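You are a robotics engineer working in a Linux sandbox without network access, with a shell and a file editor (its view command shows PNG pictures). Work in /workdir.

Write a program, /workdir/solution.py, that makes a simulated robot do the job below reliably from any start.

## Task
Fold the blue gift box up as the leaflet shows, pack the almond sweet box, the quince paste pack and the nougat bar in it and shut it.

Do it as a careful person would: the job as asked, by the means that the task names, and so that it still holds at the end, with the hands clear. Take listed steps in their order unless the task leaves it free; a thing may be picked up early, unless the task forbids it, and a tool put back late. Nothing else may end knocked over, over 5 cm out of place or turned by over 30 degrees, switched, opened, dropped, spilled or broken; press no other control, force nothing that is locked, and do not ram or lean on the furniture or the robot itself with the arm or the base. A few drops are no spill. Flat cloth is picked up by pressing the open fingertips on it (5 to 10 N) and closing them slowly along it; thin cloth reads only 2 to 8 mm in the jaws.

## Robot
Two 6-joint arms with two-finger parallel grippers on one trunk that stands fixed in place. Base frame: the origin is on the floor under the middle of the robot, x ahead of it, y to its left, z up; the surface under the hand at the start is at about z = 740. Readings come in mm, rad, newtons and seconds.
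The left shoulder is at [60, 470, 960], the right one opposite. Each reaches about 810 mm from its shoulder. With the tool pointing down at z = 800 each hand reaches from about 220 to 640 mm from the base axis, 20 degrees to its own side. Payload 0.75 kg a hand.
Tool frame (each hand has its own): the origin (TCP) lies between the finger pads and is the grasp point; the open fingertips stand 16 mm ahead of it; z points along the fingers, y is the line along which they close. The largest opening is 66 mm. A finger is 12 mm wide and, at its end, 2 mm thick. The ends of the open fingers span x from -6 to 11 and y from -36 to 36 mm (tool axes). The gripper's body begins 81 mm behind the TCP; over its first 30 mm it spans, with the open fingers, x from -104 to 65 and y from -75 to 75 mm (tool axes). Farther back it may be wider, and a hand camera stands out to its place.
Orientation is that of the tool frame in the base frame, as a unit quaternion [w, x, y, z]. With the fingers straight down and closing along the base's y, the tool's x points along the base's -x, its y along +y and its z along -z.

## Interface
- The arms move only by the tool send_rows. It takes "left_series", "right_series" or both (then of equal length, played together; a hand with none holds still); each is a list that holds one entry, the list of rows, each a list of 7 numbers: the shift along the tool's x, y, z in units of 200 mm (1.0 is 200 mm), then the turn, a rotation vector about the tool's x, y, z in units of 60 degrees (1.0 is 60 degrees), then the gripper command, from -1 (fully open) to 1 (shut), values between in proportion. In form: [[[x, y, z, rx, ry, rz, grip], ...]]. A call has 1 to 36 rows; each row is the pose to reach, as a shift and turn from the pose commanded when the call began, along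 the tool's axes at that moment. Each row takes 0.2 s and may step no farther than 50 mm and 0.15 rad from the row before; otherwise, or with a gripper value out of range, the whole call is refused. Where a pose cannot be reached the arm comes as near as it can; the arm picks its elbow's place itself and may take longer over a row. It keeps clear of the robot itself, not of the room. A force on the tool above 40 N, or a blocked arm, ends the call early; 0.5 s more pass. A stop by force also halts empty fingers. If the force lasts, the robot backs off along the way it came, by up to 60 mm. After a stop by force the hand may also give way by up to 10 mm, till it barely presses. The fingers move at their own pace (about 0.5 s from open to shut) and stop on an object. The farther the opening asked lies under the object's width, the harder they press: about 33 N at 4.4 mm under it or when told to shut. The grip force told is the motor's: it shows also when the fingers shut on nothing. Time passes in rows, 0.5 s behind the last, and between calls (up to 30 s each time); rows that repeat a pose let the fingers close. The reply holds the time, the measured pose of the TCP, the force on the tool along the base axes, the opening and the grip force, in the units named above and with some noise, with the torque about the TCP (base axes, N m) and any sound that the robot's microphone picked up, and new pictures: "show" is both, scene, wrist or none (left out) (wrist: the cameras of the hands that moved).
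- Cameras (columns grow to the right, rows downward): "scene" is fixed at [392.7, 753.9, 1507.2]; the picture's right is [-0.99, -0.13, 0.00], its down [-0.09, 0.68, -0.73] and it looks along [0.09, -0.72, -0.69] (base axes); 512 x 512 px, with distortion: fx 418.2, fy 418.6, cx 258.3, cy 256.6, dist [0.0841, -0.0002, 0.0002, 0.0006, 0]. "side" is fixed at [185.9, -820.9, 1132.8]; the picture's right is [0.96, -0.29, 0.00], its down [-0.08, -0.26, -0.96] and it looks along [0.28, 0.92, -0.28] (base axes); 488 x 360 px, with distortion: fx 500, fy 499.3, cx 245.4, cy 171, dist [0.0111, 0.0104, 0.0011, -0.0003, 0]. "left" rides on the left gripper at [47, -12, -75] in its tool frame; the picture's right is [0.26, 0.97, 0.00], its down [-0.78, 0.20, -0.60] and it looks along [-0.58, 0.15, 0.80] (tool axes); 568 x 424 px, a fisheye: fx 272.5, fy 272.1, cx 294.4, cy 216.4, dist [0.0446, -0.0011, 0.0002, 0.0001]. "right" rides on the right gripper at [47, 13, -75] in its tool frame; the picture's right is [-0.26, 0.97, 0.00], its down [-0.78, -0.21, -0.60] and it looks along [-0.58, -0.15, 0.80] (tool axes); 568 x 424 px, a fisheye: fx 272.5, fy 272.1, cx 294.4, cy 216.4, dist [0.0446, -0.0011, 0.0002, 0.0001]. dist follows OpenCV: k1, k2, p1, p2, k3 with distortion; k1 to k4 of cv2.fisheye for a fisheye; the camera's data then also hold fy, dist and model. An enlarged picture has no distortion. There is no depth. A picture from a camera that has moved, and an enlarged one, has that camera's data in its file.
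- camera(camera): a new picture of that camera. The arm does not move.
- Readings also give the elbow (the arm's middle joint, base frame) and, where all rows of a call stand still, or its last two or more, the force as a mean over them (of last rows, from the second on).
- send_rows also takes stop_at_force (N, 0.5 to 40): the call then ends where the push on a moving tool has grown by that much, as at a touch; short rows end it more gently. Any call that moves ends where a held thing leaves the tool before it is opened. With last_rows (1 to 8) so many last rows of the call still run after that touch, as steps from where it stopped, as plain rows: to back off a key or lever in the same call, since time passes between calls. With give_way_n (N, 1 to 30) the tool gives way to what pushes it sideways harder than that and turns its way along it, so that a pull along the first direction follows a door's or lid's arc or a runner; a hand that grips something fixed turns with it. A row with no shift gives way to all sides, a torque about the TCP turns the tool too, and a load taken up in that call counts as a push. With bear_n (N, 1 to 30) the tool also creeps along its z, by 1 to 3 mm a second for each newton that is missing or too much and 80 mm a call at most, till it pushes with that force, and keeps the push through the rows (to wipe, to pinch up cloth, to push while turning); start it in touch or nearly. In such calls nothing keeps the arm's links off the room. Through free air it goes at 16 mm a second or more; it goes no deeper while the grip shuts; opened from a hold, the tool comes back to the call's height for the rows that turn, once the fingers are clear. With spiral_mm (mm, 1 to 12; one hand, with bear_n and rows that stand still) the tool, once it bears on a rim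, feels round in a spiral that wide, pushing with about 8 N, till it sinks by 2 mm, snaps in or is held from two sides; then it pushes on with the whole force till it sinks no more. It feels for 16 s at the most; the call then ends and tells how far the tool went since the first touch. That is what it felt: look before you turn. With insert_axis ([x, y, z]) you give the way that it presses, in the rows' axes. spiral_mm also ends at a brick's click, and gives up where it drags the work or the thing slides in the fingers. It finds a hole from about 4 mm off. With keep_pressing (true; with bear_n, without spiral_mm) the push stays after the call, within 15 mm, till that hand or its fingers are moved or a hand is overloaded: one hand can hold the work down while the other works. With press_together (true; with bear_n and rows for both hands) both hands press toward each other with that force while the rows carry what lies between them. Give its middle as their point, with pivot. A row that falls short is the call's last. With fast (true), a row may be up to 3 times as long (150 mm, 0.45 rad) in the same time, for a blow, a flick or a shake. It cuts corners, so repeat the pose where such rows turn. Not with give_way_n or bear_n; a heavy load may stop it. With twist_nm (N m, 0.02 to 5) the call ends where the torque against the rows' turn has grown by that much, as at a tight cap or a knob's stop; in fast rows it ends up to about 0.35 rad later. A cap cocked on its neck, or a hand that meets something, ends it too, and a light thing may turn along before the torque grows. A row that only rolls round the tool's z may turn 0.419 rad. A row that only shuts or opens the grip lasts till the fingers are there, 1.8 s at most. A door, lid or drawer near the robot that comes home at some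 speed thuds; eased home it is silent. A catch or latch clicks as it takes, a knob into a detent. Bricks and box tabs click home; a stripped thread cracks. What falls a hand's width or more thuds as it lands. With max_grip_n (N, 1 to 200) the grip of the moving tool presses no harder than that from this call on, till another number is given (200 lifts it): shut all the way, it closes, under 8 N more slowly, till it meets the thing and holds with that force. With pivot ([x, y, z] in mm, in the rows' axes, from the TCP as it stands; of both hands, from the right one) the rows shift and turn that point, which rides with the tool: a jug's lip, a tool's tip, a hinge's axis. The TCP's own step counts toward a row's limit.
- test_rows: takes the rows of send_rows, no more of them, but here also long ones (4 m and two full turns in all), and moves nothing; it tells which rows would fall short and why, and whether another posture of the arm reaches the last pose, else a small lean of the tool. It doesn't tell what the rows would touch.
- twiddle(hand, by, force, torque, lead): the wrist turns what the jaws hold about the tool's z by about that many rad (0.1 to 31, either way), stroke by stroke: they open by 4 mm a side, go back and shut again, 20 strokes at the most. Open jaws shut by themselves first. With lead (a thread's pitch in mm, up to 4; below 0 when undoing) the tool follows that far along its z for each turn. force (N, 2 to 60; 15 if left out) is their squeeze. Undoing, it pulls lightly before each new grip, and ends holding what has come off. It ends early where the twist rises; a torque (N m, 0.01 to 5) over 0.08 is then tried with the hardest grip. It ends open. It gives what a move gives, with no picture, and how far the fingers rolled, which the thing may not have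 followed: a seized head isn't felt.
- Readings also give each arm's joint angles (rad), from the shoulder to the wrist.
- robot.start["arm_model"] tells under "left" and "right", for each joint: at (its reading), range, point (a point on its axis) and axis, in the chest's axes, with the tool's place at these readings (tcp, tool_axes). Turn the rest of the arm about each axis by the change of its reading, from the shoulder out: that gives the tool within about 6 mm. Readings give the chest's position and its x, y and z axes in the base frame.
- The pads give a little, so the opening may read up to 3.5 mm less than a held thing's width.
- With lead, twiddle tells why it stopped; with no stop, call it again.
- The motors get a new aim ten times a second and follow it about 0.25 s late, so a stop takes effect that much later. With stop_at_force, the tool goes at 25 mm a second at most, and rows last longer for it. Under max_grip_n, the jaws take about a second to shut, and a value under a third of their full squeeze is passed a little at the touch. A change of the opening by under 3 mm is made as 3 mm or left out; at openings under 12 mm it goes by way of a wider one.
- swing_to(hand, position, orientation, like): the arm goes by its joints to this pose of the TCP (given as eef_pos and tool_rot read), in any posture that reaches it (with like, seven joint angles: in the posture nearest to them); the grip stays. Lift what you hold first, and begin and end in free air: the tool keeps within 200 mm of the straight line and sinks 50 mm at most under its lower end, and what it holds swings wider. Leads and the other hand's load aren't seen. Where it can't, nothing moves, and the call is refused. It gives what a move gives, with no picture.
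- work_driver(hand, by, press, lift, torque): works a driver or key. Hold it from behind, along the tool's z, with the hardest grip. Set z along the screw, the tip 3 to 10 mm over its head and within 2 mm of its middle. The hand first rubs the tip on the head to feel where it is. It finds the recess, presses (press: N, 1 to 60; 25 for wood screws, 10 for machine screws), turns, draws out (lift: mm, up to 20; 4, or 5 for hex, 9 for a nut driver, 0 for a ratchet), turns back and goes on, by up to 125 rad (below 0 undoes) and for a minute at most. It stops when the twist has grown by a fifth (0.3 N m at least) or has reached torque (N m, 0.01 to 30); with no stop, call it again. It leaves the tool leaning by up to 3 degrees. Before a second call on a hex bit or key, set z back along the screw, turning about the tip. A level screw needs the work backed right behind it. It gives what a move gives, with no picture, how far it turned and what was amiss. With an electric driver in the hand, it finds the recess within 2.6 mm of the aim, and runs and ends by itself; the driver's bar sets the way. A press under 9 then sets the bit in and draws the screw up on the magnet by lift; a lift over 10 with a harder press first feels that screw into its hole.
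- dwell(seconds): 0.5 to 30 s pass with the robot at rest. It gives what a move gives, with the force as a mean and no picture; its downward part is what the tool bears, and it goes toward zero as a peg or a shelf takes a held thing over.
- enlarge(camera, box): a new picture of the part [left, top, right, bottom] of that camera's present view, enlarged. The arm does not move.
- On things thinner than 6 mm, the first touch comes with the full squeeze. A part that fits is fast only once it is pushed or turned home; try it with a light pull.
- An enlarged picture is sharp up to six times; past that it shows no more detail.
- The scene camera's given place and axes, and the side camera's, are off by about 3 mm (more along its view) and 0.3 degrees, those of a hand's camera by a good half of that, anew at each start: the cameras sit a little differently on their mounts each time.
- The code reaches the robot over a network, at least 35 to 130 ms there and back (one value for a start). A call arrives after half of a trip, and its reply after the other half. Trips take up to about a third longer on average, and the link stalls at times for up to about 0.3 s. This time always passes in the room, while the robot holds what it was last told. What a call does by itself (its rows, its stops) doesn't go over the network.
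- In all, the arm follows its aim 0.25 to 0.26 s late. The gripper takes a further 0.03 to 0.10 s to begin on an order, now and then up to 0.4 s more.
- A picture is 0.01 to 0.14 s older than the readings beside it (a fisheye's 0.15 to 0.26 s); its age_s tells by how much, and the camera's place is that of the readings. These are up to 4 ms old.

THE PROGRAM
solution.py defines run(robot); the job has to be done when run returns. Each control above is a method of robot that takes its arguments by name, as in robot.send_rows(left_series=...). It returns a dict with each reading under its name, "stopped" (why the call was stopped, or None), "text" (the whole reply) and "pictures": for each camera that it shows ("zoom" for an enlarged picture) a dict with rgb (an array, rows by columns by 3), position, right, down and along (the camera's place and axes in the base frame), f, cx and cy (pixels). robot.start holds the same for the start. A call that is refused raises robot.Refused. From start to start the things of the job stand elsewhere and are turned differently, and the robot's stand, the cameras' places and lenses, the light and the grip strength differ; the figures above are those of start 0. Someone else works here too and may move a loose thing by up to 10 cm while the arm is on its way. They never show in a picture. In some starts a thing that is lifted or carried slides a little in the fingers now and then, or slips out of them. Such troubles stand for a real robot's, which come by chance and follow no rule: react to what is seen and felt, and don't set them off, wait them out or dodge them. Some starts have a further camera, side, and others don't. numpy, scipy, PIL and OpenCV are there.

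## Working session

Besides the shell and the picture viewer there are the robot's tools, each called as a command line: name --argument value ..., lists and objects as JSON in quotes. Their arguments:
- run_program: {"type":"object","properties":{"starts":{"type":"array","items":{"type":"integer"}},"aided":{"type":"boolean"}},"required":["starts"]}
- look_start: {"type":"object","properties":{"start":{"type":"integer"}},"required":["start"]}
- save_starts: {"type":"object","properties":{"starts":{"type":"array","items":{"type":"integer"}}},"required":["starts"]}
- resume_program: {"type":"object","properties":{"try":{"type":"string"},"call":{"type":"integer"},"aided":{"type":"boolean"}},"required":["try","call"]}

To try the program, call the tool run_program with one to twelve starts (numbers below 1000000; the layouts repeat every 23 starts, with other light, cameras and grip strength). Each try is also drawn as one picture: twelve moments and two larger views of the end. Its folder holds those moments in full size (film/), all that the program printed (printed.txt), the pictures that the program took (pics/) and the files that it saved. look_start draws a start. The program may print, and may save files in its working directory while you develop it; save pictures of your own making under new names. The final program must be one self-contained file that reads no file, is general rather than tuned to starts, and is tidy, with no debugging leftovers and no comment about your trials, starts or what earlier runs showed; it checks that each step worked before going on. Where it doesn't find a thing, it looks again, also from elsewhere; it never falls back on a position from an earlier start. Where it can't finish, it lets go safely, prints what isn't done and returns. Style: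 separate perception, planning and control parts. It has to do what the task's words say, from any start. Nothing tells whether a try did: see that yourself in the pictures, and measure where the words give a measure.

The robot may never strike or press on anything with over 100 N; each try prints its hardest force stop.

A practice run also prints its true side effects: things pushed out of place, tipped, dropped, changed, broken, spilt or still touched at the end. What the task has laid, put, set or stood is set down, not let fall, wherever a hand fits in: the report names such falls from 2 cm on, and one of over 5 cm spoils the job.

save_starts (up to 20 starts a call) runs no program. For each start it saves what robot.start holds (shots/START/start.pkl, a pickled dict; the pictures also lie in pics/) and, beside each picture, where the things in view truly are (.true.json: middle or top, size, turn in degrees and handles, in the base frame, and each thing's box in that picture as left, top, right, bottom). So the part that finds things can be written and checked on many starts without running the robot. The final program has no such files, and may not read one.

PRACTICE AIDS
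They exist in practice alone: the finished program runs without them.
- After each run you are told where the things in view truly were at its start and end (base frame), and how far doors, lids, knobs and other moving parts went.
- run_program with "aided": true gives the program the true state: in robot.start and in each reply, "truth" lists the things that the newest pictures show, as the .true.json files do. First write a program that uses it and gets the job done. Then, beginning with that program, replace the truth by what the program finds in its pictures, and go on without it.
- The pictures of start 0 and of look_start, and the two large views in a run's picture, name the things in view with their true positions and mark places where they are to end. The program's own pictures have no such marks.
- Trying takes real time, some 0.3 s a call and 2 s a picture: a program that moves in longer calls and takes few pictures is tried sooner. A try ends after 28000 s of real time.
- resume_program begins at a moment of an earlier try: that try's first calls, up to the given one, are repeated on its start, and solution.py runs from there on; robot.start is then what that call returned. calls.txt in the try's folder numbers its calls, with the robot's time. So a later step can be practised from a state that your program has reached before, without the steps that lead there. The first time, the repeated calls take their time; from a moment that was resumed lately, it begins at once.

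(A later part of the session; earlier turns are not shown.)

```bash
cd /workdir && cat src/track.py src/item.py src/arm.py
```

```text
# ---------------------------------------------------------------- perception: the box at any stage
def panel_rings():
    """For each panel: points round its outline, the outward normals of the sides between them,
    and which of those sides are cut (and so show the brown core of the card)."""
    rings = []
    for name, (parent, point, axis, outline) in PANELS.items():
        ring = np.vstack([np.linspace(a, b, int(np.linalg.norm(b - a) / 18) + 2)[:-1]
                          for a, b in zip(outline, np.roll(outline, -1, axis=0))])
        sides = np.roll(ring, -1, axis=0) - ring
        middles = ring + sides / 2
        normals = sides[:, ::-1] * [1, -1]
        normals *= np.sign(np.sum(normals * (middles - ring.mean(0))))
        cut = np.ones(len(ring), bool)
        for other, (above, at, along, _) in PANELS.items():
            if above == name or (other == name and parent):
                cut &= np.abs((middles - at[:2]) @ np.cross(EZ, along)[:2]) > 0.6
        rings.append((np.vstack([np.c_[ring, np.full(len(ring), z)] for z in (0, CARD)]), normals, cut))
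    return rings


RINGS = panel_rings()
SLOTS = np.array([[(su * u, sv * v, CARD) for u, v in ((17.7, 79.7), (41.7, 79.7), (41.7, 84.3), (17.7, 84.3))]
                  for su in (1, -1) for sv in (1, -1)])


def back_to_front(places, corners, pixels):
    """The order in which to paint the panels, given in the camera's frame."""
    normals = np.array([m[:3, 2] for m in places])
    offsets = np.array([m[:3, 2] @ apply(m, CARD / 2 * EZ) for m in places])
    heights = [(points @ normals.T - offsets) * -np.sign(offsets) for points in corners]
    behind, before = np.array([h.max(0) < 3.5 for h in heights]), np.array([h.min(0) > -3.5 for h in heights])
    low, high = np.array([p.min(0) for p in pixels]), np.array([p.max(0) for p in pixels])
    hides = ~behind & ~before.T & ((low[:, None] < high) & (high[:, None] > low)).all(2)
    left, order = list(range(len(places))), []
    while left:
        order.append(left.pop(int(np.argmin(hides[np.ix_(left, left)].sum(1)))))
    return order


def blue_share(rgb):
    """From 0 to 1: how surely each pixel shows the box's blue, in any light."""
    return np.clip((blueness(rgb) / (20.0 + rgb[..., 2] + rgb[..., 0]) + 0.02) / 0.18, 0, 1).astype(np.float32)


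class BoxView:
    """A picture from a hand, to be compared with drawings of the box. hidden are convex bodies in the way."""

    def __init__(self, picture, hidden=()):
        self.picture, self.blue = picture, blue_share(picture.rgb)
        covered = finger_mask(picture)
        for corners in hidden:
            if apply(inv(picture.pose), corners)[:, 2].min() > 10:
                fill_hull(covered, picture, corners)
        grid = np.stack(np.meshgrid(*map(np.arange, picture.size)), -1)
        self.clear = ((covered < 0.5) & picture.holds(grid)).astype(np.float32)

    def draw(self, box, angles, zoom):
        """1 where the box would show its blue."""
        base = inv(self.picture.pose) @ box
        places = [base @ m for m in fold(angles).values()]
        corners = [apply(m, ring) for m, (ring, _, _) in zip(places, RINGS)] + [apply(base, SLOTS.reshape(-1, 3))]
        pixels = (16 * ((self.picture.pixels(np.vstack(corners)) + 0.5) * zoom - 0.5)).round().astype(np.int32)
        pixels = np.split(pixels, np.cumsum([len(c) for c in corners[:-1]]))
        image = np.zeros((self.picture.size[::-1] * zoom).astype(int), np.uint8)
        for k in back_to_front(places, corners[:-1], pixels[:-1]):
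            (ring, normals, cut), eye = RINGS[k], inv(places[k])[:3, 3]
            under, over = pixels[k].reshape(2, -1, 2)
            after = np.arange(1, len(cut) + 1) % len(cut)
            sides = np.stack([under, under[after], over[after], over], 1)
            facing = ((eye[:2] - ring[:len(cut), :2]) * normals).sum(1) > 0
            for chosen, value in ((facing & ~cut, 255), (facing & cut, 0)):
                if chosen.any():
                    cv2.fillPoly(image, sides[chosen], value, shift=4)
            if abs(eye[2] - CARD / 2) > CARD:
                cv2.fillPoly(image, [over if eye[2] > 0 else under], 255, shift=4)
            if k == 0:
                cv2.fillPoly(image, pixels[-1].reshape(-1, 4, 2), 0, shift=4)
        return image

    def misfit(self, box, angles, shrink):
        """Drawing less picture, at 1 / shrink of the picture's size."""
        zoom = 2 if shrink < 3 else 1
        drawn = cv2.resize(self.draw(box, angles, zoom), tuple(self.picture.size), interpolation=cv2.INTER_AREA)
        error = (drawn.astype(np.float32) / 255 - self.blue) * self.clear
        return cv2.GaussianBlur(cv2.resize(error, None, fx=1 / shrink, fy=1 / shrink, interpolation=cv2.INTER_AREA),
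                                (5, 5), 0.8).ravel() * shrink

    def agreement(self, box, angles):
        """The share of blue, drawn or seen near the drawing, that is both; and the drawn area in pixels."""
        drawn = self.draw(box, angles, 1) / np.float32(255)
        near = cv2.dilate(drawn, np.ones((25, 25), np.uint8)) * self.clear
        return ((np.minimum(drawn, self.blue) * near).sum() / (1 + (np.maximum(drawn, self.blue) * near).sum()),
                (drawn * self.clear).sum())


def disagreement(views, box, angles, shrink=2):
    return sum(np.square(view.misfit(box, angles, shrink)).sum() for view in views)


def refine_box(views, box, angles, free, shrinks=(8, 8, 4, 4, 4, 2, 2, 2)):
    """Fits the box's place and the angles of the free creases."""
    def state(x):
        return box @ frame(rot_of(np.radians(x[2] / 2) * EZ), [x[0], x[1], 0]), {
            **angles, **{name: angles.get(name, 0) + 1.5 * d for name, d in zip(free, x[3:])}}

    def misfit(x, shrink):
        return np.concatenate([view.misfit(*state(x), shrink) for view in views])

    x = np.zeros(3 + len(free))
    prior = np.r_[0.01, 0.01, 0.01, np.full(len(free), 0.25)]
    for shrink in shrinks:
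        r, step = misfit(x, shrink), 0.4 + shrink / 4
        jac = np.stack([misfit(x + step * e, shrink) - r for e in np.eye(len(x))], 1) / step
        moving = jac.any(1)
        jac = jac[moving]
        change = -np.linalg.solve(jac.T @ jac + np.diag(prior + 0.3), jac.T @ r[moving] + prior * x)
        x = min((x + s * change for s in (0, 0.5, 1.2, 2.5)),
                key=lambda y: np.square(misfit(y, shrink)).sum() + prior @ y ** 2)
    return state(x)


def search_box(views, box, angles):
    """The likeliest place of a box that has been pushed aside."""
    points = box_points(np.eye(4), angles)[::2]
    shifts = np.mgrid[-140:141:10, -140:141:10, 0:1].reshape(3, -1).T
    maps = [cv2.blur((2 * view.blue - 1.3) * view.clear, (9, 9)) for view in views]
    options = []
    for yaw in range(-60, 61, 6):
        turned = box @ turn(EZ, yaw)
        score = 0
        for view, image in zip(views, maps):
            px = view.picture.project(apply(turned, points) + shifts[:, None])
            score = score + (view.picture.sample(image, px) * view.picture.holds(px)).sum(1)
        options += [frame(pos=shifts[k]) @ turned for k in np.argsort(score)[-3:]]
    return min(options, key=lambda place: disagreement(views, place, angles, 8))


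def track_box(views, box, angles, free, before):
    """The box's place and angles, and how well they explain the views (0 to 1).

    before gives other angles for some creases: those that they still have if the last step failed.
    """
    doubts = [{name: angle} for name, angle in before.items()] + [before] * (len(before) > 1)

    def agreement(state):
        shares, areas = np.array([view.agreement(*state) for view in views]).T
        return shares @ areas / (1 + areas.sum())

    def between(angles, other, s):
        return {**angles, **{name: angles[name] + s * (other[name] - angles[name]) for name in other}}

    def fitted(place):
        place, found = refine_box(views, place, angles, [], (8, 8, 4, 4))
        for doubt in doubts[::-1]:
            span = max(10, *(abs(doubt[name] - found[name]) for name in doubt))
            found = min((between(found, doubt, s) for s in np.arange(-20, span + 10, 3) / span),
                        key=lambda option: disagreement(views, place, option))
        return refine_box(views, place, found, free)

    options = [fitted(box)]
    if agreement(options[0]) < 0.96:
        options.append(fitted(search_box(views, box, angles)))
    options.append(fitted(min(options, key=lambda state: disagreement(views, *state))[0]))
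    best = min(options, key=lambda state: disagreement(views, *state))
    return *best, agreement(best)


# ---------------------------------------------------------------- perception: the sweets
Item = namedtuple("Item", "size")
ITEMS = {"almond sweet box": Item((80, 45, 18)),
         "quince paste pack": Item((70, 40, 18)),
         "nougat bar": Item((95, 30, 20))}


def item_corners(name, margin=0):
    """In the item's frame, which has its origin under the item's middle and x along it."""
    length, width, height = ITEMS[name].size
    return cuboid(np.array([-length / 2, -width / 2, 0]) - margin, np.array([length / 2, width / 2, height]) + margin)


# ---------------------------------------------------------------- control
JOINTS = [0, 1, 3, 4, 5, 6]
FULL_GAP = 66.0
TIP = 16.0
TIP_MIDDLE = 2.6
# How far friction keeps each joint from its aim (rad) when it moves up or down.
LAG_UP = np.array([-4.2, -6.7, -9.6, -2.5, 0.0, -5.5]) * 1e-3
LAG_DOWN = np.array([5.3, 17.0, 7.6, 3.5, 4.0, 6.0]) * 1e-3
STIFFNESS = np.array([80, 180, 180, 60, 80, 30]) * 1e3  # of the joints, N mm / rad


class Mishap(Exception):
    """A move that went wrong. The step may be tried again."""


class Trouble(Exception):
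    """A step that cannot be completed."""


class Link:
    """The robot's controls, its latest readings, and the number of clicks that it has heard."""

    def __init__(self, robot):
        self.robot, self.readings, self.clicks = robot, dict(robot.start), 0

    def call(self, control, **arguments):
        try:
            reply = getattr(self.robot, control)(**arguments)
        except self.robot.Refused as refusal:
            raise Mishap(f"{control} was refused: {refusal}") from None
        self.readings.update(reply)
        self.clicks += sum(line.count("click") for line in reply["text"].splitlines() if line.startswith("heard"))
        return reply

    def wait(self, seconds):
        self.call("dwell", seconds=seconds)


class Chain:
    """The kinematics of one arm."""

    def __init__(self, model, chest):
        self.at = np.array(model["at"])[JOINTS]
        self.range = np.array(model["range"])[JOINTS]
        self.points = np.array(model["point"])[JOINTS] + chest
        self.axes = np.array([unit(model["axis"][j]) for j in JOINTS])
        u, _, v = np.linalg.svd(np.array(model["tool_axes"]).T)
        self.home = frame(u @ v, np.array(model["tcp"]) + chest)

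    def links(self, q):
        """The tool's pose, and each joint's point and axis."""
        rot, pos, points, axes = np.eye(3), np.zeros(3), [], []
        for p, a, d in zip(self.points, self.axes, q - self.at):
            points.append(rot @ p + pos)
            axes.append(rot @ a)
            rot = rot @ rot_of(a * d)
            pos = points[-1] - rot @ p
        return frame(rot, pos) @ self.home, np.array(points), np.array(axes)

    def pose(self, q):
        return self.links(q)[0]

    def solve(self, pose, q):
        """The joint angles near q that give the pose, or come nearest to it."""
        q = np.array(q, float)
        for _ in range(40):
            now, points, axes = self.links(q)
            error = np.r_[pose[:3, 3] - now[:3, 3], 200 * vec_of(pose[:3, :3] @ now[:3, :3].T)]
            if np.abs(error).max() < 0.01:
                break
            jac = np.vstack([np.cross(axes, now[:3, 3] - points).T, 200 * axes.T])
            step = np.linalg.solve(jac.T @ jac + 4 * np.eye(6), jac.T @ error)
            q += step * min(1, 0.4 / np.abs(step).max())
            q[2] = max(q[2], 0.15)
        return q

    def posture(self, pose):
        """The joint angles for a pose, with the elbow up and the wrist not flipped."""
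        q = self.solve(pose, self.at)
        if q[4] < 0:
            q = self.solve(pose, q * [1, 1, 1, 1, -1, 1] + [0, 0, 0, np.pi, 0, np.pi])
        return np.radians(wrap(np.degrees(q)))

    def reaches(self, pose, q):
        return (np.linalg.norm(self.pose(q)[:3, 3] - pose[:3, 3]) < 1
                and (q > self.range[:, 0] + 0.04).all() and (q < self.range[:, 1] - 0.04).all())


def spaced(start, goals, step, angle=0.11, least=1):
    """Poses from start through the goals, at most step (mm) and angle (rad) apart."""
    out = []
    for goal in goals:
        length = np.linalg.norm(goal[:3, 3] - start[:3, 3])
        rotation = np.linalg.norm(vec_of(start[:3, :3].T @ goal[:3, :3]))
        n = max(1, least, int(np.ceil(max(length / step, rotation / angle))))
        out += [blend(start, goal, (i + 1) / n) for i in range(n)]
        start = goal
    return out


class Arm:
    """Moves one hand in true coordinates, allowing for joint offsets and friction."""

    def __init__(self, link, name):
        self.link, self.readings, self.name, self.side = link, link.readings, name, SIDE[name]
        self.chain = Chain(self.readings["arm_model"][name], np.array(self.readings["chest position"]))
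        self.offset = np.zeros(6)
        self.mount = np.eye(4)
        self.camera = inv(self.read) @ Picture(self.readings["pictures"][name]).pose
        self.asked_gap = FULL_GAP
        self.other = None
        self.forget_aim()

    def forget_aim(self):
        self.sent, self.goal, self.push, self.lag = self.read, self.pose, np.zeros(3), np.zeros(6)

    def recalibrate(self, offset, mount):
        self.goal = self.chain.pose(self.chain.solve(self.goal, self.q + self.offset) - self.offset + offset)
        self.offset, self.mount = offset, mount

    @property
    def read(self):
        w, x, y, z = self.readings[self.name + "_tool_rot"]
        return frame(Rotation.from_quat([x, y, z, w]).as_matrix(), self.readings[self.name + "_eef_pos"])

    @property
    def q(self):
        return self.chain.solve(self.read, np.array(self.readings[self.name + "_joint angles"])[JOINTS])

    @property
    def pose(self):
        return self.chain.pose(self.q + self.offset)

    @property
    def height(self):
        """Of the fingers' ends over the table."""
        return apply(self.goal, TIP * EZ)[2] - TABLE_Z

    @property
    def gap(self):
        return self.readings[self.name + "_finger_gap"]

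    @property
    def force(self):
        return np.array(self.readings[self.name + "_wrist_force"])

    def send(self, poses, gaps, **options):
        back = inv(self.sent)
        rows = []
        for pose, gap in zip(poses, gaps):
            d = back @ pose
            rows.append([*(d[:3, 3] / 200).tolist(), *(vec_of(d[:3, :3]) / (np.pi / 3)).tolist(),
                         float(1 - 2 * gap / FULL_GAP)])
        stopped = self.link.call("send_rows", **{self.name + "_series": [rows]}, **options)["stopped"]
        self.sent = self.read if stopped else poses[-1]
        if stopped:
            push, self.push = self.push, np.zeros(3)
            self.other.press_again()
            self.push = push
        return stopped

    def lead(self, poses, pushes):
        """What to command so that the hand comes to the given poses and pushes so hard there."""
        q, lag, out = self.q, self.lag, []
        for pose, push in zip(poses, pushes):
            new = self.chain.solve(pose, q + self.offset) - self.offset
            _, points, axes = self.chain.links(new)
            down = LAG_DOWN.copy()
            down[1] += 7.5e-5 * (np.linalg.norm((points[4] - points[1])[:2]) - 430)
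            bend = np.cross(axes, apply(pose, TIP * EZ) - points) @ push / STIFFNESS
            lag = lag + np.clip(np.abs(new - q) / 0.004, 0, 1) * (np.where(new > q, LAG_UP, down) - lag)
            q = new
            out.append(self.chain.pose(q + bend - lag))
        return out, lag

    def move(self, goals, step=35, gap=None, push=None, free=True, stay=0, carrying=False, **options):
        """Goes along straight lines through the goals. A stop on the way is a Mishap.

        gap is the opening of the jaws and push the force of the fingertips, each one in all or
        one for each goal; free says that the hand ends in free air, so that its readings tell
        what was last commanded.
        """
        goals = [goals] if isinstance(goals, np.ndarray) else list(goals)
        widths = np.broadcast_to(self.asked_gap if gap is None else gap, len(goals))
        forces = np.broadcast_to(0.0 if push is None else push, (len(goals), 3))
        poses, gaps, pushes = [], [], []
        for goal, width, force in zip(goals, widths, forces):
            start, before = (poses[-1], pushes[-1]) if poses else (self.goal, self.push)
            part = spaced(start, [goal], step, least=int(np.linalg.norm(force - before) / 3))
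            poses += part
            gaps += [width] * len(part)
            pushes += list(np.linspace(before, force, len(part) + 1)[1:])
        for series in (poses, gaps, pushes):
            series += series[-1:] * stay
        slips = 0
        while poses:
            count = min(len(poses), 30)
            while True:
                led, lag = self.lead(poses[:count], pushes)
                parts = [spaced(a, [b], 48, 0.145) for a, b in zip([self.sent] + led, led)]
                if sum(map(len, parts)) <= 36:
                    break
                count -= 3
            self.asked_gap = gaps[count - 1]
            stopped = self.send(sum(parts, []), [g for g, part in zip(gaps, parts) for _ in part], **options)
            if stopped:
                # Card that yields between the jaws is reported as a thing that has left them.
                slips += 1
                if carrying or slips > 8 or "left the tool" not in stopped:
                    self.forget_aim()
                    raise Mishap(stopped)
                row = int(re.search(r"row (\d+)", stopped).group(1))
                count = int(np.searchsorted(np.cumsum([len(part) for part in parts]), row))
            else:
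                self.goal, self.push, self.lag = poses[count - 1], pushes[count - 1], lag
                if free and push is None:
                    self.sent = blend(self.sent, self.chain.pose(self.q - lag), 0.7)
            poses, gaps, pushes = poses[count:], gaps[count:], pushes[count:]

    def press_again(self):
        """A stop takes back the commands of both hands: this one takes up its push again."""
        self.sent = self.read
        if self.push.any():
            push, self.push = self.push, np.zeros(3)
            self.move(self.goal, push=push)

    def settle(self, within=1.5):
        for _ in range(2):
            if np.linalg.norm(self.pose[:3, 3] - self.goal[:3, 3]) > within:
                self.move(self.goal, stay=1)

    def route(self, goal):
        """Poses on the way to a goal in free air: the fingers on a straight line, the joints evenly."""
        first, last = self.q + self.offset, self.chain.posture(goal)
        if not self.chain.reaches(goal, last):
            raise Trouble(f"the {self.name} arm does not reach where it has to go")
        start, way = self.goal, []
        n = 2 + int(max(np.abs(last - first).max() / 0.1, np.linalg.norm(goal[:3, 3] - start[:3, 3]) / 33))
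        for s in np.linspace(0, 1, n):
            pose = self.chain.pose((1 - s) * first + s * last)
            pose[:3, 3] = (1 - s) * start[:3, 3] + s * goal[:3, 3]
            way.append(pose)
        return way

    def jaws(self, gap, rows=3, **options):
        self.asked_gap = gap
        self.send([self.sent] * rows, [gap] * rows, **options)

    def bodies(self):
        """The corners of convex bodies that cover the hand and the end of the forearm."""
        pose, points, _ = self.chain.links(self.q + self.offset)
        forearm = [cuboid(p - 45, p + 45) for p in (points[4], points[4] + 180 * unit(points[2] - points[4]))]
        parts = [finger_corners(self.gap + 4, side) for side in (1, -1)] + [
            cuboid((-30, -80, -100), (62, 80, -68)), cuboid((-130, -28, -140), (30, 28, -85)),
            cuboid((-42, -42, -240), (42, 42, -90))]
        return [apply(pose, part) for part in parts] + [np.vstack(forearm)]

    def look(self):
        """A picture from the hand's camera, with the camera's true pose."""
        self.link.wait(0.5)
        picture = Picture(self.link.call("camera", camera=self.name)["pictures"][self.name])
        picture.hand, picture.q, picture.given = self.name, self.q, picture.pose
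        picture.tool, picture.gap = self.pose, self.gap
        picture.pose = self.camera_pose(picture.q, picture.given, self.offset, self.mount)
        return picture

    def camera_pose(self, q, given, offset, mount):
        return self.chain.pose(q + offset) @ inv(self.chain.pose(q)) @ given @ mount
```

```bash
cd /workdir && cat src/plan.py src/work.py
```

```text
# ---------------------------------------------------------------- planning
# Hand poses are worked out in the box frame for the left hand, and mirrored for the right.
MIRROR = np.diag([1.0, -1.0, 1.0, 1.0])


def for_hand(hand, pose):
    return pose if hand == "left" else MIRROR @ pose @ MIRROR


def tool_at(tip, z, y, across=0.0):
    """The pose with the fingers' ends at tip, or the point that far along the tool's y from them."""
    axes = aim(z, y)
    return frame(axes, np.asarray(tip, float) - axes @ [0, across, TIP])


def touching(spot, z, y):
    """The pose of shut fingers whose lowest corner is at spot."""
    axes = aim(z, y)
    corner = [TIP_MIDDLE - 6 * np.clip(5 * axes[2, 0], -1, 1), -1.5 * np.clip(5 * axes[2, 1], -1, 1), TIP]
    return frame(axes, np.asarray(spot, float) - axes @ corner)


def leaning(out, back=0.0):
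    """The way the fingers point when the hand leans outwards, and towards the lid."""
    return unit([-np.tan(np.radians(back)), -np.tan(np.radians(out)), -1])


def rolled(out, back, roll):
    """Tool axes for a leaning hand; roll 0 closes across the box, its camera on the near side."""
    return aim(leaning(out, back), [-sd(roll), cd(roll), 0])


def viewing(axes, target, distance):
    """The pose with these tool axes from which the camera sees target clear of the fingers."""
    return frame(axes, np.asarray(target, float) - axes @ (distance * unit([-0.36, 0.1, 0.93]) + [47, -12, -75]))


def parked(hand):
    return for_hand(hand, frame(rolled(0, 0, 0), [300, 400, 1040]))


# (lean outwards, lean away from the robot, roll, distance) of the views that calibrate a hand.
SURVEY = {"left": [(0, 0, 0, 300), (35, 0, 0, 210), (30, 20, -50, 220), (0, -25, -90, 210),
                   (0, -20, 20, 220), (40, 0, 90, 230), (10, -10, 110, 200)],
          "right": [(30, 0, 0, 260), (45, 0, 10, 210), (40, 10, -50, 230), (15, -20, -90, 210),
                    (30, -25, 20, 220), (45, 0, 90, 230), (30, -15, 95, 210)]}


def survey_view(hand, index, box):
    y = np.clip(box[1, 3] + 20, 140, 220) if hand == "left" else -np.clip(box[1, 3] - 80, 20, 110)
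    *axes, distance = SURVEY[hand][index]
    return for_hand(hand, viewing(rolled(*axes), [380, y, TABLE_Z], distance))


def box_views(chain, other, box, angles):
    """Poses from which the left hand sees the whole box, clear of the other hand at its pose."""
    points = box_points(box, angles)
    middle = (points.min(0) + points.max(0)) / 2
    distance = 150 + 0.72 * np.linalg.norm(points - middle, axis=1).max()
    for out, back, roll in ((0, 0, 0), (38, 0, 0), (5, 10, -75), (25, -15, 60)):
        options = [viewing(rolled(out + more, back + away, roll), middle, distance)
                   for away in (0, 10, 20, -12) for more in (0, 10, 20)]
        yield max(options, key=lambda pose: min(ease(chain, pose), room(pose, other) / 4, 10))


# Where the box has to stand for each part of the work, as (x, y, yaw), after the places on the way there.
STATIONS = {"flaps": [(345, 265, 0)],
            "ends": [(345, 265, 30), (380, 160, 90)],
            "back": [(385, 105, 90)],
            "right": [(368, 218, 158)],
            "left": [(410, 225, 150), (425, 215, 90), (410, 190, 30), (400, 135, -14)],
            "packing": [(335, 110, 50)],
            "lid": [(336, 104, -12)]}
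# Points over the part of the table where the board with the sweets stands.
BOARD_SIDE = np.array([(x, y, TABLE_Z + 35) for x in range(280, 640, 30) for y in range(-400, 30, 30)])


def way_to(station, box):
    *via, goal = STATIONS[station]
    yaw = wrap(yaw_of(box) - 70) + 70
    return [on_table(*place) for place in via if (yaw - place[2]) * (place[2] - goal[2]) > 0] + [on_table(*goal)]


def dragging(chain, box, places):
    """Open fingertips on the blank, where the arm is most at ease on the whole way."""
    way = [box] + spaced(box, places, 80, 0.4)
    options = [tool_at([*spot, CARD], -EZ, closing) @ frame(pos=[-TIP_MIDDLE, 0, 0])
               for spot in ((176, 95), (88, 50), (0, 0)) for closing in (EX, EY, -EX)]
    return max(options, key=lambda hold: min(18, *(ease(chain, place @ hold) for place in way)))


def crease(name, angles, along):
    """A frame on a panel's crease: x the way the unfolded panel lies, z its parent's inner side."""
    parent, point, axis, _ = PANELS[name]
    return fold(angles)[parent] @ frame(np.column_stack([np.cross(EZ, axis), -axis, EZ]), point + along * np.abs(axis))


# For the panels that are pried up: the place along the crease, the panel's length, and which finger is outside.
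PRYING = {"left inner": (0, 62, 1), "right inner": (0, 62, -1), "front": (30, 62.8, -1), "tuck": (0, 56.4, 1)}


def prying(name, wide, angle, gap):
    """Jaws that were opened so wide across a panel, tilted about the inner finger's end."""
    along, length, flip = PRYING[name]
    foot = np.array([length + 4.5 - wide, 0, CARD / 2])
    upright = tool_at(foot, -EZ, flip * EX, -flip * gap / 2) @ frame(pos=[-TIP_MIDDLE, 0, 0])
    return crease(name, {}, along) @ turn(-EY, angle, foot) @ upright


def lifting(radius, angle, lean, gap=FULL_GAP, flip=1):
    """In a crease frame: the outer finger's end under the panel, which stands at that angle."""
    tip = radius * np.array([cd(angle), 0, sd(angle)]) + CARD / 2 * np.array([sd(angle), 0, -cd(angle)])
    pose = tool_at(tip, [-sd(lean), 0, -cd(lean)], flip * np.array([cd(lean), 0, -sd(lean)]), flip * gap / 2)
    return pose @ frame(pos=[6 * np.clip(5 * pose[2, 0], -1, 1) - TIP_MIDDLE, 0, 0])


def raised(pose, by):
    return frame(pos=by * EZ) @ pose


def drawn_back(pose, by):
    return pose @ frame(pos=-by * EZ)


def pressing(spot, lean, towards, roll):
    """Shut fingers on spot, the hand leaning towards one azimuth and its camera at another."""
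    z = -np.array([sd(lean) * cd(towards), sd(lean) * sd(towards), cd(lean)])
    return touching(spot, z, np.cross(z, [cd(roll), sd(roll), 0]))


def gripping(name, angles, spot, along, flip=1):
    """The jaws on both faces of a panel: their ends at spot of the blank, pointing along it."""
    pose = tool_at([*spot, CARD / 2], [*along, 0], flip * EZ) @ frame(pos=[-TIP_MIDDLE, 0, 0])
    return fold(angles)[name] @ pose


def lid_grip(back, slope, depth=90):
    return gripping("lid", {"back": back, "lid": slope - back}, (120 + depth, 0), (-1, 0), -1)


def under_tuck(tuck, depth, gap):
    """Open jaws, the lower finger so far under the tuck flap of the slightly lifted lid."""
    grip = gripping("tuck", {"back": 12, "lid": 13, "tuck": tuck}, (286.4 - depth, 0), (-1, 0), -1)
    return grip @ frame(pos=[0, 1.5 - gap / 2, 0])


def sweep(*keys, step=7):
    """Values from the first tuple through the others, none changing by more than step."""
    keys = np.array(keys, float).reshape(len(keys), -1)
    parts = [np.linspace(a, b, int(np.abs(b - a).max() / step) + 2)[1:] for a, b in zip(keys, keys[1:])]
    return np.squeeze(np.vstack(parts), axis=1) if keys.shape[1] == 1 else np.vstack(parts)


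# Balls (x, y, z, radius in the tool frame) that cover a hand with its jaws at any opening.
HAND_BALLS = np.array([(2, y, 6, 14) for y in (-30, -10, 10, 30)] + [(0, y, -40, 34) for y in (-34, 0, 34)]
                      + [(0, y, -84, 28) for y in (-58, -20, 20, 58)] + [(46, 0, -84, 28), (-98, 0, -112, 40)]
                      + [(0, 0, z, 40) for z in (-130, -170, -210)], float)


def room(pose, other):
    """The distance between two hands."""
    a, b, radii = apply(pose, HAND_BALLS[:, :3]), apply(other, HAND_BALLS[:, :3]), HAND_BALLS[:, 3]
    return (np.linalg.norm(a[:, None] - b, axis=2) - radii[:, None] - radii).min()


def box_points(box, angles):
    """Points along the edges of all panels."""
    folded = fold(angles)
    return np.vstack([apply(box @ folded[name], [[*p, 0] for p, _ in edge_points(outline, 16)])
                      for name, (_, _, _, outline) in PANELS.items()])


def headroom(pose, obstacles, margin=18):
    """The least height of the TCP, over that place and with those axes, at which the hand is clear."""
    balls, radii = apply(pose, HAND_BALLS[:, :3]), HAND_BALLS[:, 3:] + margin
    spare = radii ** 2 - ((balls[:, None, :2] - obstacles[:, :2]) ** 2).sum(2)
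    tops = np.where(spare > 0, obstacles[:, 2] + np.sqrt(np.abs(spare)), TABLE_Z + radii)
    return pose[2, 3] + (tops - balls[:, 2:]).max()


def arched(way, obstacles):
    """The way, raised where it has to be, so that it rises once and comes down once."""
    need = np.array([max(pose[2, 3], headroom(pose, obstacles)) for pose in way])
    need = np.maximum(need, np.maximum(np.r_[need[1:], 0], np.r_[0, need[:-1]]) - 15)
    heights = np.minimum(np.maximum.accumulate(need), np.maximum.accumulate(need[::-1])[::-1])
    return [raised(pose, height - pose[2, 3]) for pose, height in zip(way, heights)]


def at_side(side, pose):
    """In the box frame: a pose that is given in a side wall's crease frame."""
    return for_hand(side, crease("left outer", {}, -5) @ pose)


def astride(side, x, z, lean, gap):
    """Open jaws across a side wall, the outer finger's end at (x, z) of its crease frame.

    On the left side the wrist's range asks for the hand turned half round. It then has to lean
    away from the lid as it comes upright.
    """
    pose = tool_at([x, 0, z], [-sd(lean), 0, -cd(lean)], [-cd(lean), 0, sd(lean)], -gap / 2)
    if side == "left":
        tilt = np.interp(lean, [15, 50], [22, 0])
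        pose = frame(pos=-0.55 * tilt * EY) @ pose @ turn(EZ, 180) @ turn(EY, -tilt, TIP * EZ)
    return at_side(side, pose @ frame(pos=[-TIP_MIDDLE, 0, 0]))


def under_flap(side, outer, rim, inner, depth, lean, gap):
    """The outer finger's end under the inner wall, so far from its edge."""
    folded = fold({"left outer": outer, "left rim": rim, "left inner": inner})["left inner"]
    x, _, z = apply(inv(crease("left outer", {}, 0)) @ folded, [0, 220 - depth, 0])
    return astride(side, x, z, lean, gap)


# For each ear, keys of: its angle, the place of the touch (out from the crease, height on the wall),
# the hand's lean (outwards, towards the front), its roll and its opening. A high touch would tip
# the wall inwards until the ear jams on the card below. The back ears differ in the way the hand
# rolls to clear the lid, for the sake of the wrist's range.
BACK_EAR = [(-60, 64, 5, 51, -4, 0, 66), (-40, 46, 5, 51, -4, 0, 66), (0, 46, 5, 48, -8, 0, 66), (30, 44, 9, 41, -2, 0, 46)]
FRONT_EAR = [(-60, 64, 5, 45, 10, 0, 40), (-40, 46, 5, 45, 10, 0, 40), (0, 46, 5, 45, 10, 0, 40),
             (30, 44, 8, 42, 5, 0, 34), (60, 41, 16, 42, 2, 0, 28), (85, 40, 19, 42, 0, 0, 22),
             (105, 40, 18, 45, -5, 0, 0), (150, 40, 18, 48, -12, 0, 0)]
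EAR_PUSH = {"right front": FRONT_EAR, "left front": FRONT_EAR,
            "right back": BACK_EAR + [(60, 40, 17, 42, 5, 0, 30), (85, 39, 21, 42, 15, 0, 20),
                                      (105, 38, 20, 38, 26, 20, 0), (150, 39, 18, 30, 25, 90, 0)],
            "left back": BACK_EAR + [(60, 40, 17, 42, 5, -5, 30), (85, 39, 21, 43, 15, -25, 16),
                                     (105, 38, 20, 44, 21, -45, 0), (150, 39, 18, 44, 24, -55, 0)]}


def behind_ear(side, wall, wall_angle, angle):
    """The pose and opening with one fingertip low on the outer face of an ear at that angle."""
    name, end, keys = f"left {wall} ear", 1 if wall == "back" else -1, np.array(EAR_PUSH[f"{side} {wall}"])
    radius, height, out, forward, roll, gap = (np.interp(angle, keys[:, 0], column) for column in keys.T[1:])
    ear, z = fold({wall: wall_angle, name: angle})[name], leaning(out, -forward)
    axes = aim(z, np.cross(z, EY)) @ rot_of(np.radians(roll) * EZ)
    towards = ear[:3, 2] @ axes - np.interp(angle, [20, 70], [1, 0]) * axes[2]
    corner = [TIP_MIDDLE + np.clip(18 * towards[0], -6, 6), end * np.sign(axes[0, 1]) * gap / 2, TIP]
    return for_hand(side, frame(axes, apply(ear, [end * (56.5 + height), 85 + radius, 0]) - axes @ corner)), gap


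def butting(side, x, z, lean, roll=None):
    """Shut fingers with the middle of their flat ends at (x, z) of a side wall's crease frame,
    the ends lying across the crease."""
    roll = np.interp(lean, [20, 60], [-20, 0]) if roll is None else roll
    pose = tool_at([x, 0, z], [-sd(lean), 0, -cd(lean)], -EY) @ turn(EZ, roll)
    return at_side(side, pose @ frame(pos=[-TIP_MIDDLE, 0, 0]))


def front_grip(hand, v=-22):
    """The jaws on the front wall from above, the hand leaning to its own side."""
    return for_hand(hand, tool_at([-56.5, v, 43], leaning(33), -EX) @ frame(pos=[-TIP_MIDDLE, 0, 0]))


def side_grip():
    """The jaws on the finished right wall, from above."""
    return for_hand("right", tool_at([-5, 85, 30], -EZ, -EY) @ frame(pos=[-TIP_MIDDLE, 0, 0]))


def tuck_grip(lid, tuck):
    """The jaws on the left corner of the tuck flap."""
    inwards = -np.array([cd(55), sd(55)])
    return gripping("tuck", {"back": 89, "lid": lid, "tuck": tuck}, (262.4, 49) + 16 * inwards, inwards)


def wing_grip(hand, lid, angle, rise=46):
    folded = {"back": 89, "lid": lid, "left wing": angle}
    return for_hand(hand, gripping("left wing", folded, (178, 100), (-sd(rise), -cd(rise)), -1))


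def behind_wing(hand, lid, angle, radius, behind, gap, rise=26):
    """The front fingertip on the outer face of that hand's wing; the hand stands out to the side,
    so many degrees behind the lid's plane and risen along it."""
    folded = fold({"back": 89, "lid": lid, "left wing": angle})
    z = -folded["lid"][:3, :3] @ [sd(rise), cd(rise) * cd(behind), -cd(rise) * sd(behind)]
    y = -folded["lid"][:3, :3] @ [0, sd(behind), cd(behind)]
    pose = tool_at(apply(folded["left wing"], [186, 77.5 + radius, 0]), z, y, -gap / 2)
    return for_hand(hand, pose @ frame(pos=[-TIP_MIDDLE, 0, 0]))


def over_lid(spot, finger, lean, gap):
    """Open jaws over the lid's front edge, leaning to the front: the rear (1) or the front (-1)
    fingertip at spot."""
    pose = tool_at(spot, [sd(lean), 0, -cd(lean)], EX, finger * gap / 2)
    return pose @ turn(EY, np.interp(lean, [-8, 12], [-22, 0]), TIP * EZ) @ frame(pos=[-TIP_MIDDLE, 0, 0])


def on_tuck(lid, tuck, lean, gap):
    return over_lid(apply(fold({"back": 89, "lid": lid, "tuck": tuck})["tuck"], [266, -12, 0]), -1, lean, gap)


def on_lid(lid, lean, gap):
    return over_lid(apply(fold({"back": 89, "lid": lid})["lid"], [194, -12, 0]), 1, lean, gap)


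def behind_box(clear):
    """The right hand's shut fingers behind the back wall."""
    return tool_at([62 + clear, -22, 40], leaning(-50, 41), -EY) @ frame(pos=[-TIP_MIDDLE, 0, 0])


def item_grip(size):
    """The jaws on the long sides of an item, in its frame (under its middle, x along it)."""
    return tool_at([8, 0, size[2] - 11], [sd(24), 0, -cd(24)], EY) @ frame(pos=[-TIP_MIDDLE, 0, 0])


def ease(chain, pose):
    """How far an arm at this pose is from its limits, from a straight wrist and from its stand (degrees)."""
    q = chain.posture(pose)
    if not chain.reaches(pose, q):
        return -90
    limits = np.degrees(np.minimum(q - chain.range[:, 0], chain.range[:, 1] - q))
    stand = (apply(pose, HAND_BALLS[:, :3])[:, 0] - HAND_BALLS[:, 3]).min() - 170
    return min(*limits, np.degrees(q[4]) - 14, stand / 2)


def picking(chain, place, size):
    """The hand's pose for an item: from one end or the other, tilted sideways as little as will do."""
    def merit(option):
        return min(ease(chain, option[1]), ease(chain, raised(option[1], 60)), 7) - abs(option[0]) / 4

    return max(((tilt, place @ turn(EZ, end) @ turn(EX, tilt, [0, 0, size[2] - 10]) @ item_grip(size))
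                for end in (0, 180) for tilt in (0, 5, -5, 10, -10, 15, -15, 22, -22)), key=merit)[1]


# Where each item lies across the box, and how far over the floor it is released.
PACKED = {"almond sweet box": (-41, 1.5), "quince paste pack": (43.5, 1.5), "nougat bar": (2.5, 5)}


def in_box(name):
    """Where an item is released. Near a side wall it is tilted, so that the fingers clear the wall."""
    (_, width, _), v, height = ITEMS[name].size, *PACKED[name]
    tilt = np.sign(v) * np.interp(abs(v) + width / 2, [50, 66], [0, 16])
    return frame(pos=[1, v, CARD + height]) @ turn(EX, tilt, [0, -np.sign(v) * width / 2, 0])


# ---------------------------------------------------------------- control: moves that all steps share
HOLD_FORCE = 20.0


class Hands:
    """Both arms, and what is known of the box."""

    def __init__(self, robot):
        self.link = Link(robot)
        self.left, self.right = Arm(self.link, "left"), Arm(self.link, "right")
        self.left.other, self.right.other = self.right, self.left
        self.box = on_table(350, 150, 0)
        self.angles = dict.fromkeys(PANELS, 0.0)  # of the creases, as expected after the last move
        self.seen = dict(self.angles)  # and as at the last look
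        self.locked = set()  # panels that can no longer move
        self.contents = {}  # the places of the packed items in the box frame
        self.pictures = []  # of the last look
        self.holder = None  # the arm that holds the box
        self.false_alarm = False

    def view(self, arm, hidden=()):
        packed = [apply(self.box @ place, item_corners(name, 3)) for name, place in self.contents.items()]
        return BoxView(arm.look(), [*arm.other.bodies(), *packed, *hidden])

    def look(self):
        """Measures where the box is and how far its panels are folded."""
        if self.holder is self.left:
            self.let_go()
        before = {name: angle for name, angle in self.seen.items() if abs(angle - self.angles[name]) > 10}
        free = [name for name in PANELS if name in before or abs(self.angles[name]) > 5 and name not in self.locked]
        views, agreement = [], 0
        for goal in box_views(self.left.chain, self.right.goal, self.box, self.angles):
            self.fly(self.left, goal, gap=FULL_GAP)
            views.append(self.view(self.left))
            if len(views) > 1:
                box, angles, agreement = track_box(views, self.box, self.angles, free, before)
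                if agreement > 0.9:
                    break
        if agreement < 0.7:
            raise Trouble("the box cannot be made out")
        self.false_alarm &= apart(box, self.box) < 8
        self.box, self.angles, self.seen = box, angles, dict(angles)
        self.pictures = [view.picture for view in views]

    def glance(self, arm, hidden=()):
        """Makes sure, just before a touch, that a box which no hand holds is still where it was."""
        if self.holder is None and not self.false_alarm:
            agreement, area = self.view(arm, hidden).agreement(self.box, self.angles)
            if area > 3000 and agreement < 0.8:
                self.false_alarm = True
                raise Mishap("the box seems to have been moved")
        self.false_alarm = False

    def fly(self, arm, goal, then=(), **options):
        """Takes a hand to a pose in free air, over the box and the board."""
        obstacles = np.vstack([box_points(self.box, self.angles), box_points(self.box, self.seen), BOARD_SIDE])
        arm.move([*arched(arm.route(goal), obstacles), goal, *then], **options)

    def approach(self, arm, before, pose, gap):
        """Takes a hand to a pose at the box, by way of one before it."""
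        self.fly(arm, before, gap=gap)
        self.glance(arm)
        arm.move(pose)

    def park(self, arm):
        if np.linalg.norm((arm.goal - parked(arm.name))[:3, 3]) > 20:
            self.fly(arm, parked(arm.name), gap=FULL_GAP)

    def take(self, arm, hold, gap=30, from_above=False):
        """Grips a panel; hold is the hand's pose in the box frame."""
        pose = self.box @ hold
        self.approach(arm, raised(pose, 50) if from_above else drawn_back(pose, 45), pose, gap)
        arm.settle()
        arm.jaws(0, rows=4)
        if not 1 < arm.gap < 13:
            raise Mishap("the jaws have not shut on the card")

    def release(self, arm, by):
        arm.jaws(30)
        arm.move(drawn_back(arm.goal, by))

    def lift_off(self, arm, by=90):
        arm.move([arm.goal, raised(arm.goal, 12), drawn_back(raised(arm.goal, 12), by)])

    def hold_down(self, arm, spot):
        """Presses the floor to the table with shut fingers, so that the box cannot slide."""
        if self.holder is not arm:
            self.make_room(arm)
            pose = self.box @ spot
            self.approach(arm, drawn_back(pose, 110), raised(pose, 6), 0)
            arm.move([pose, pose], push=[-2 * EZ, -HOLD_FORCE * EZ], step=3)
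            self.holder = arm

    def hold_front(self, arm, v=-22, force=8):
        """Grips the front wall and presses it down."""
        if self.holder is not arm:
            self.make_room(arm)
            self.take(arm, front_grip(arm.name, v), from_above=True)
            arm.move(arm.goal, push=-force * EZ)
            self.holder = arm

    def make_room(self, arm):
        self.let_go()
        self.park(arm.other)

    def let_go(self):
        """The hand that holds the box leaves it."""
        arm, self.holder = self.holder, None
        if arm is None:
            return
        if arm.height < 15:
            self.lift_off(arm)
        else:
            arm.move(arm.goal)
            arm.jaws(30)
            arm.move([raised(arm.goal, 40), frame(pos=60 * EZ - 10 * self.box[:3, 0]) @ arm.goal])
        if arm is self.right:
            self.park(arm)

    def withdraw(self):
        """After a mishap: a hand that was at work opens and backs away."""
        for arm in (self.left, self.right):
            if arm is not self.holder:
                arm.forget_aim()
                arm.jaws(np.clip(arm.gap + 12, 30, FULL_GAP), max_grip_n=200)
                for back, up in ((25, 5), (40, 25)) if arm.height < 200 else ():
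                    try:
                        arm.move(raised(drawn_back(arm.goal, back), up), step=12)
                    except Mishap:
                        arm.jaws(FULL_GAP)
        if self.holder is not self.right:
            self.park(self.right)

    def lead_box(self, arm, hold, way, **options):
        try:
            arm.move(way, **options)
        finally:
            self.box = levelled(arm.pose @ inv(hold))

    def drag(self, places, force=15):
        """Slides the flat blank with the open fingertips."""
        arm = self.left
        hold = dragging(arm.chain, self.box, places)
        self.approach(arm, raised(self.box @ hold, 60), raised(self.box @ hold, 8), 60)
        arm.move([self.box @ hold] * 2, push=[-2 * EZ, -force * EZ], step=3)
        way = [place @ hold for place in spaced(self.box, places, 20, 0.12)]
        steps = np.diff([pose[:3, 3] for pose in [arm.goal] + way], axis=0)
        self.lead_box(arm, hold, way, push=[force * (0.55 * unit(step) - EZ) for step in steps], step=20)
        self.lift_off(arm)

    def slide(self, arm, hold, places):
        """Grips a wall from above, and leads the box over the table."""
        self.take(arm, hold, gap=34, from_above=True)
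        self.lead_box(arm, hold, [place @ hold for place in spaced(self.box, places, 25, 0.1)], stay=1, carrying=True)
        self.holder = arm
        self.let_go()

    def bring(self, station):
        """Brings the box to a station, unless it is near there, by whatever can be held of it so far."""
        flat = self.angles["front"] < 45
        for tolerance in (12, 10, 12, 16, 20):
            places = way_to(station, self.box)
            if apart(self.box, places[-1]) < tolerance * (1.6 if flat else 1):
                return
            if "left outer" in self.locked:
                self.make_room(self.right)
                self.slide(self.right, front_grip("right", 25), places)
            else:
                self.make_room(self.left)
                if "right outer" in self.locked:
                    self.slide(self.left, side_grip(), places)
                elif flat:
                    self.drag(places)
                else:
                    self.slide(self.left, gripping("front", self.angles, (-97, 35), (1, 0)), places)
            self.look()
        raise Trouble("the box cannot be brought to where the hands reach it")
```

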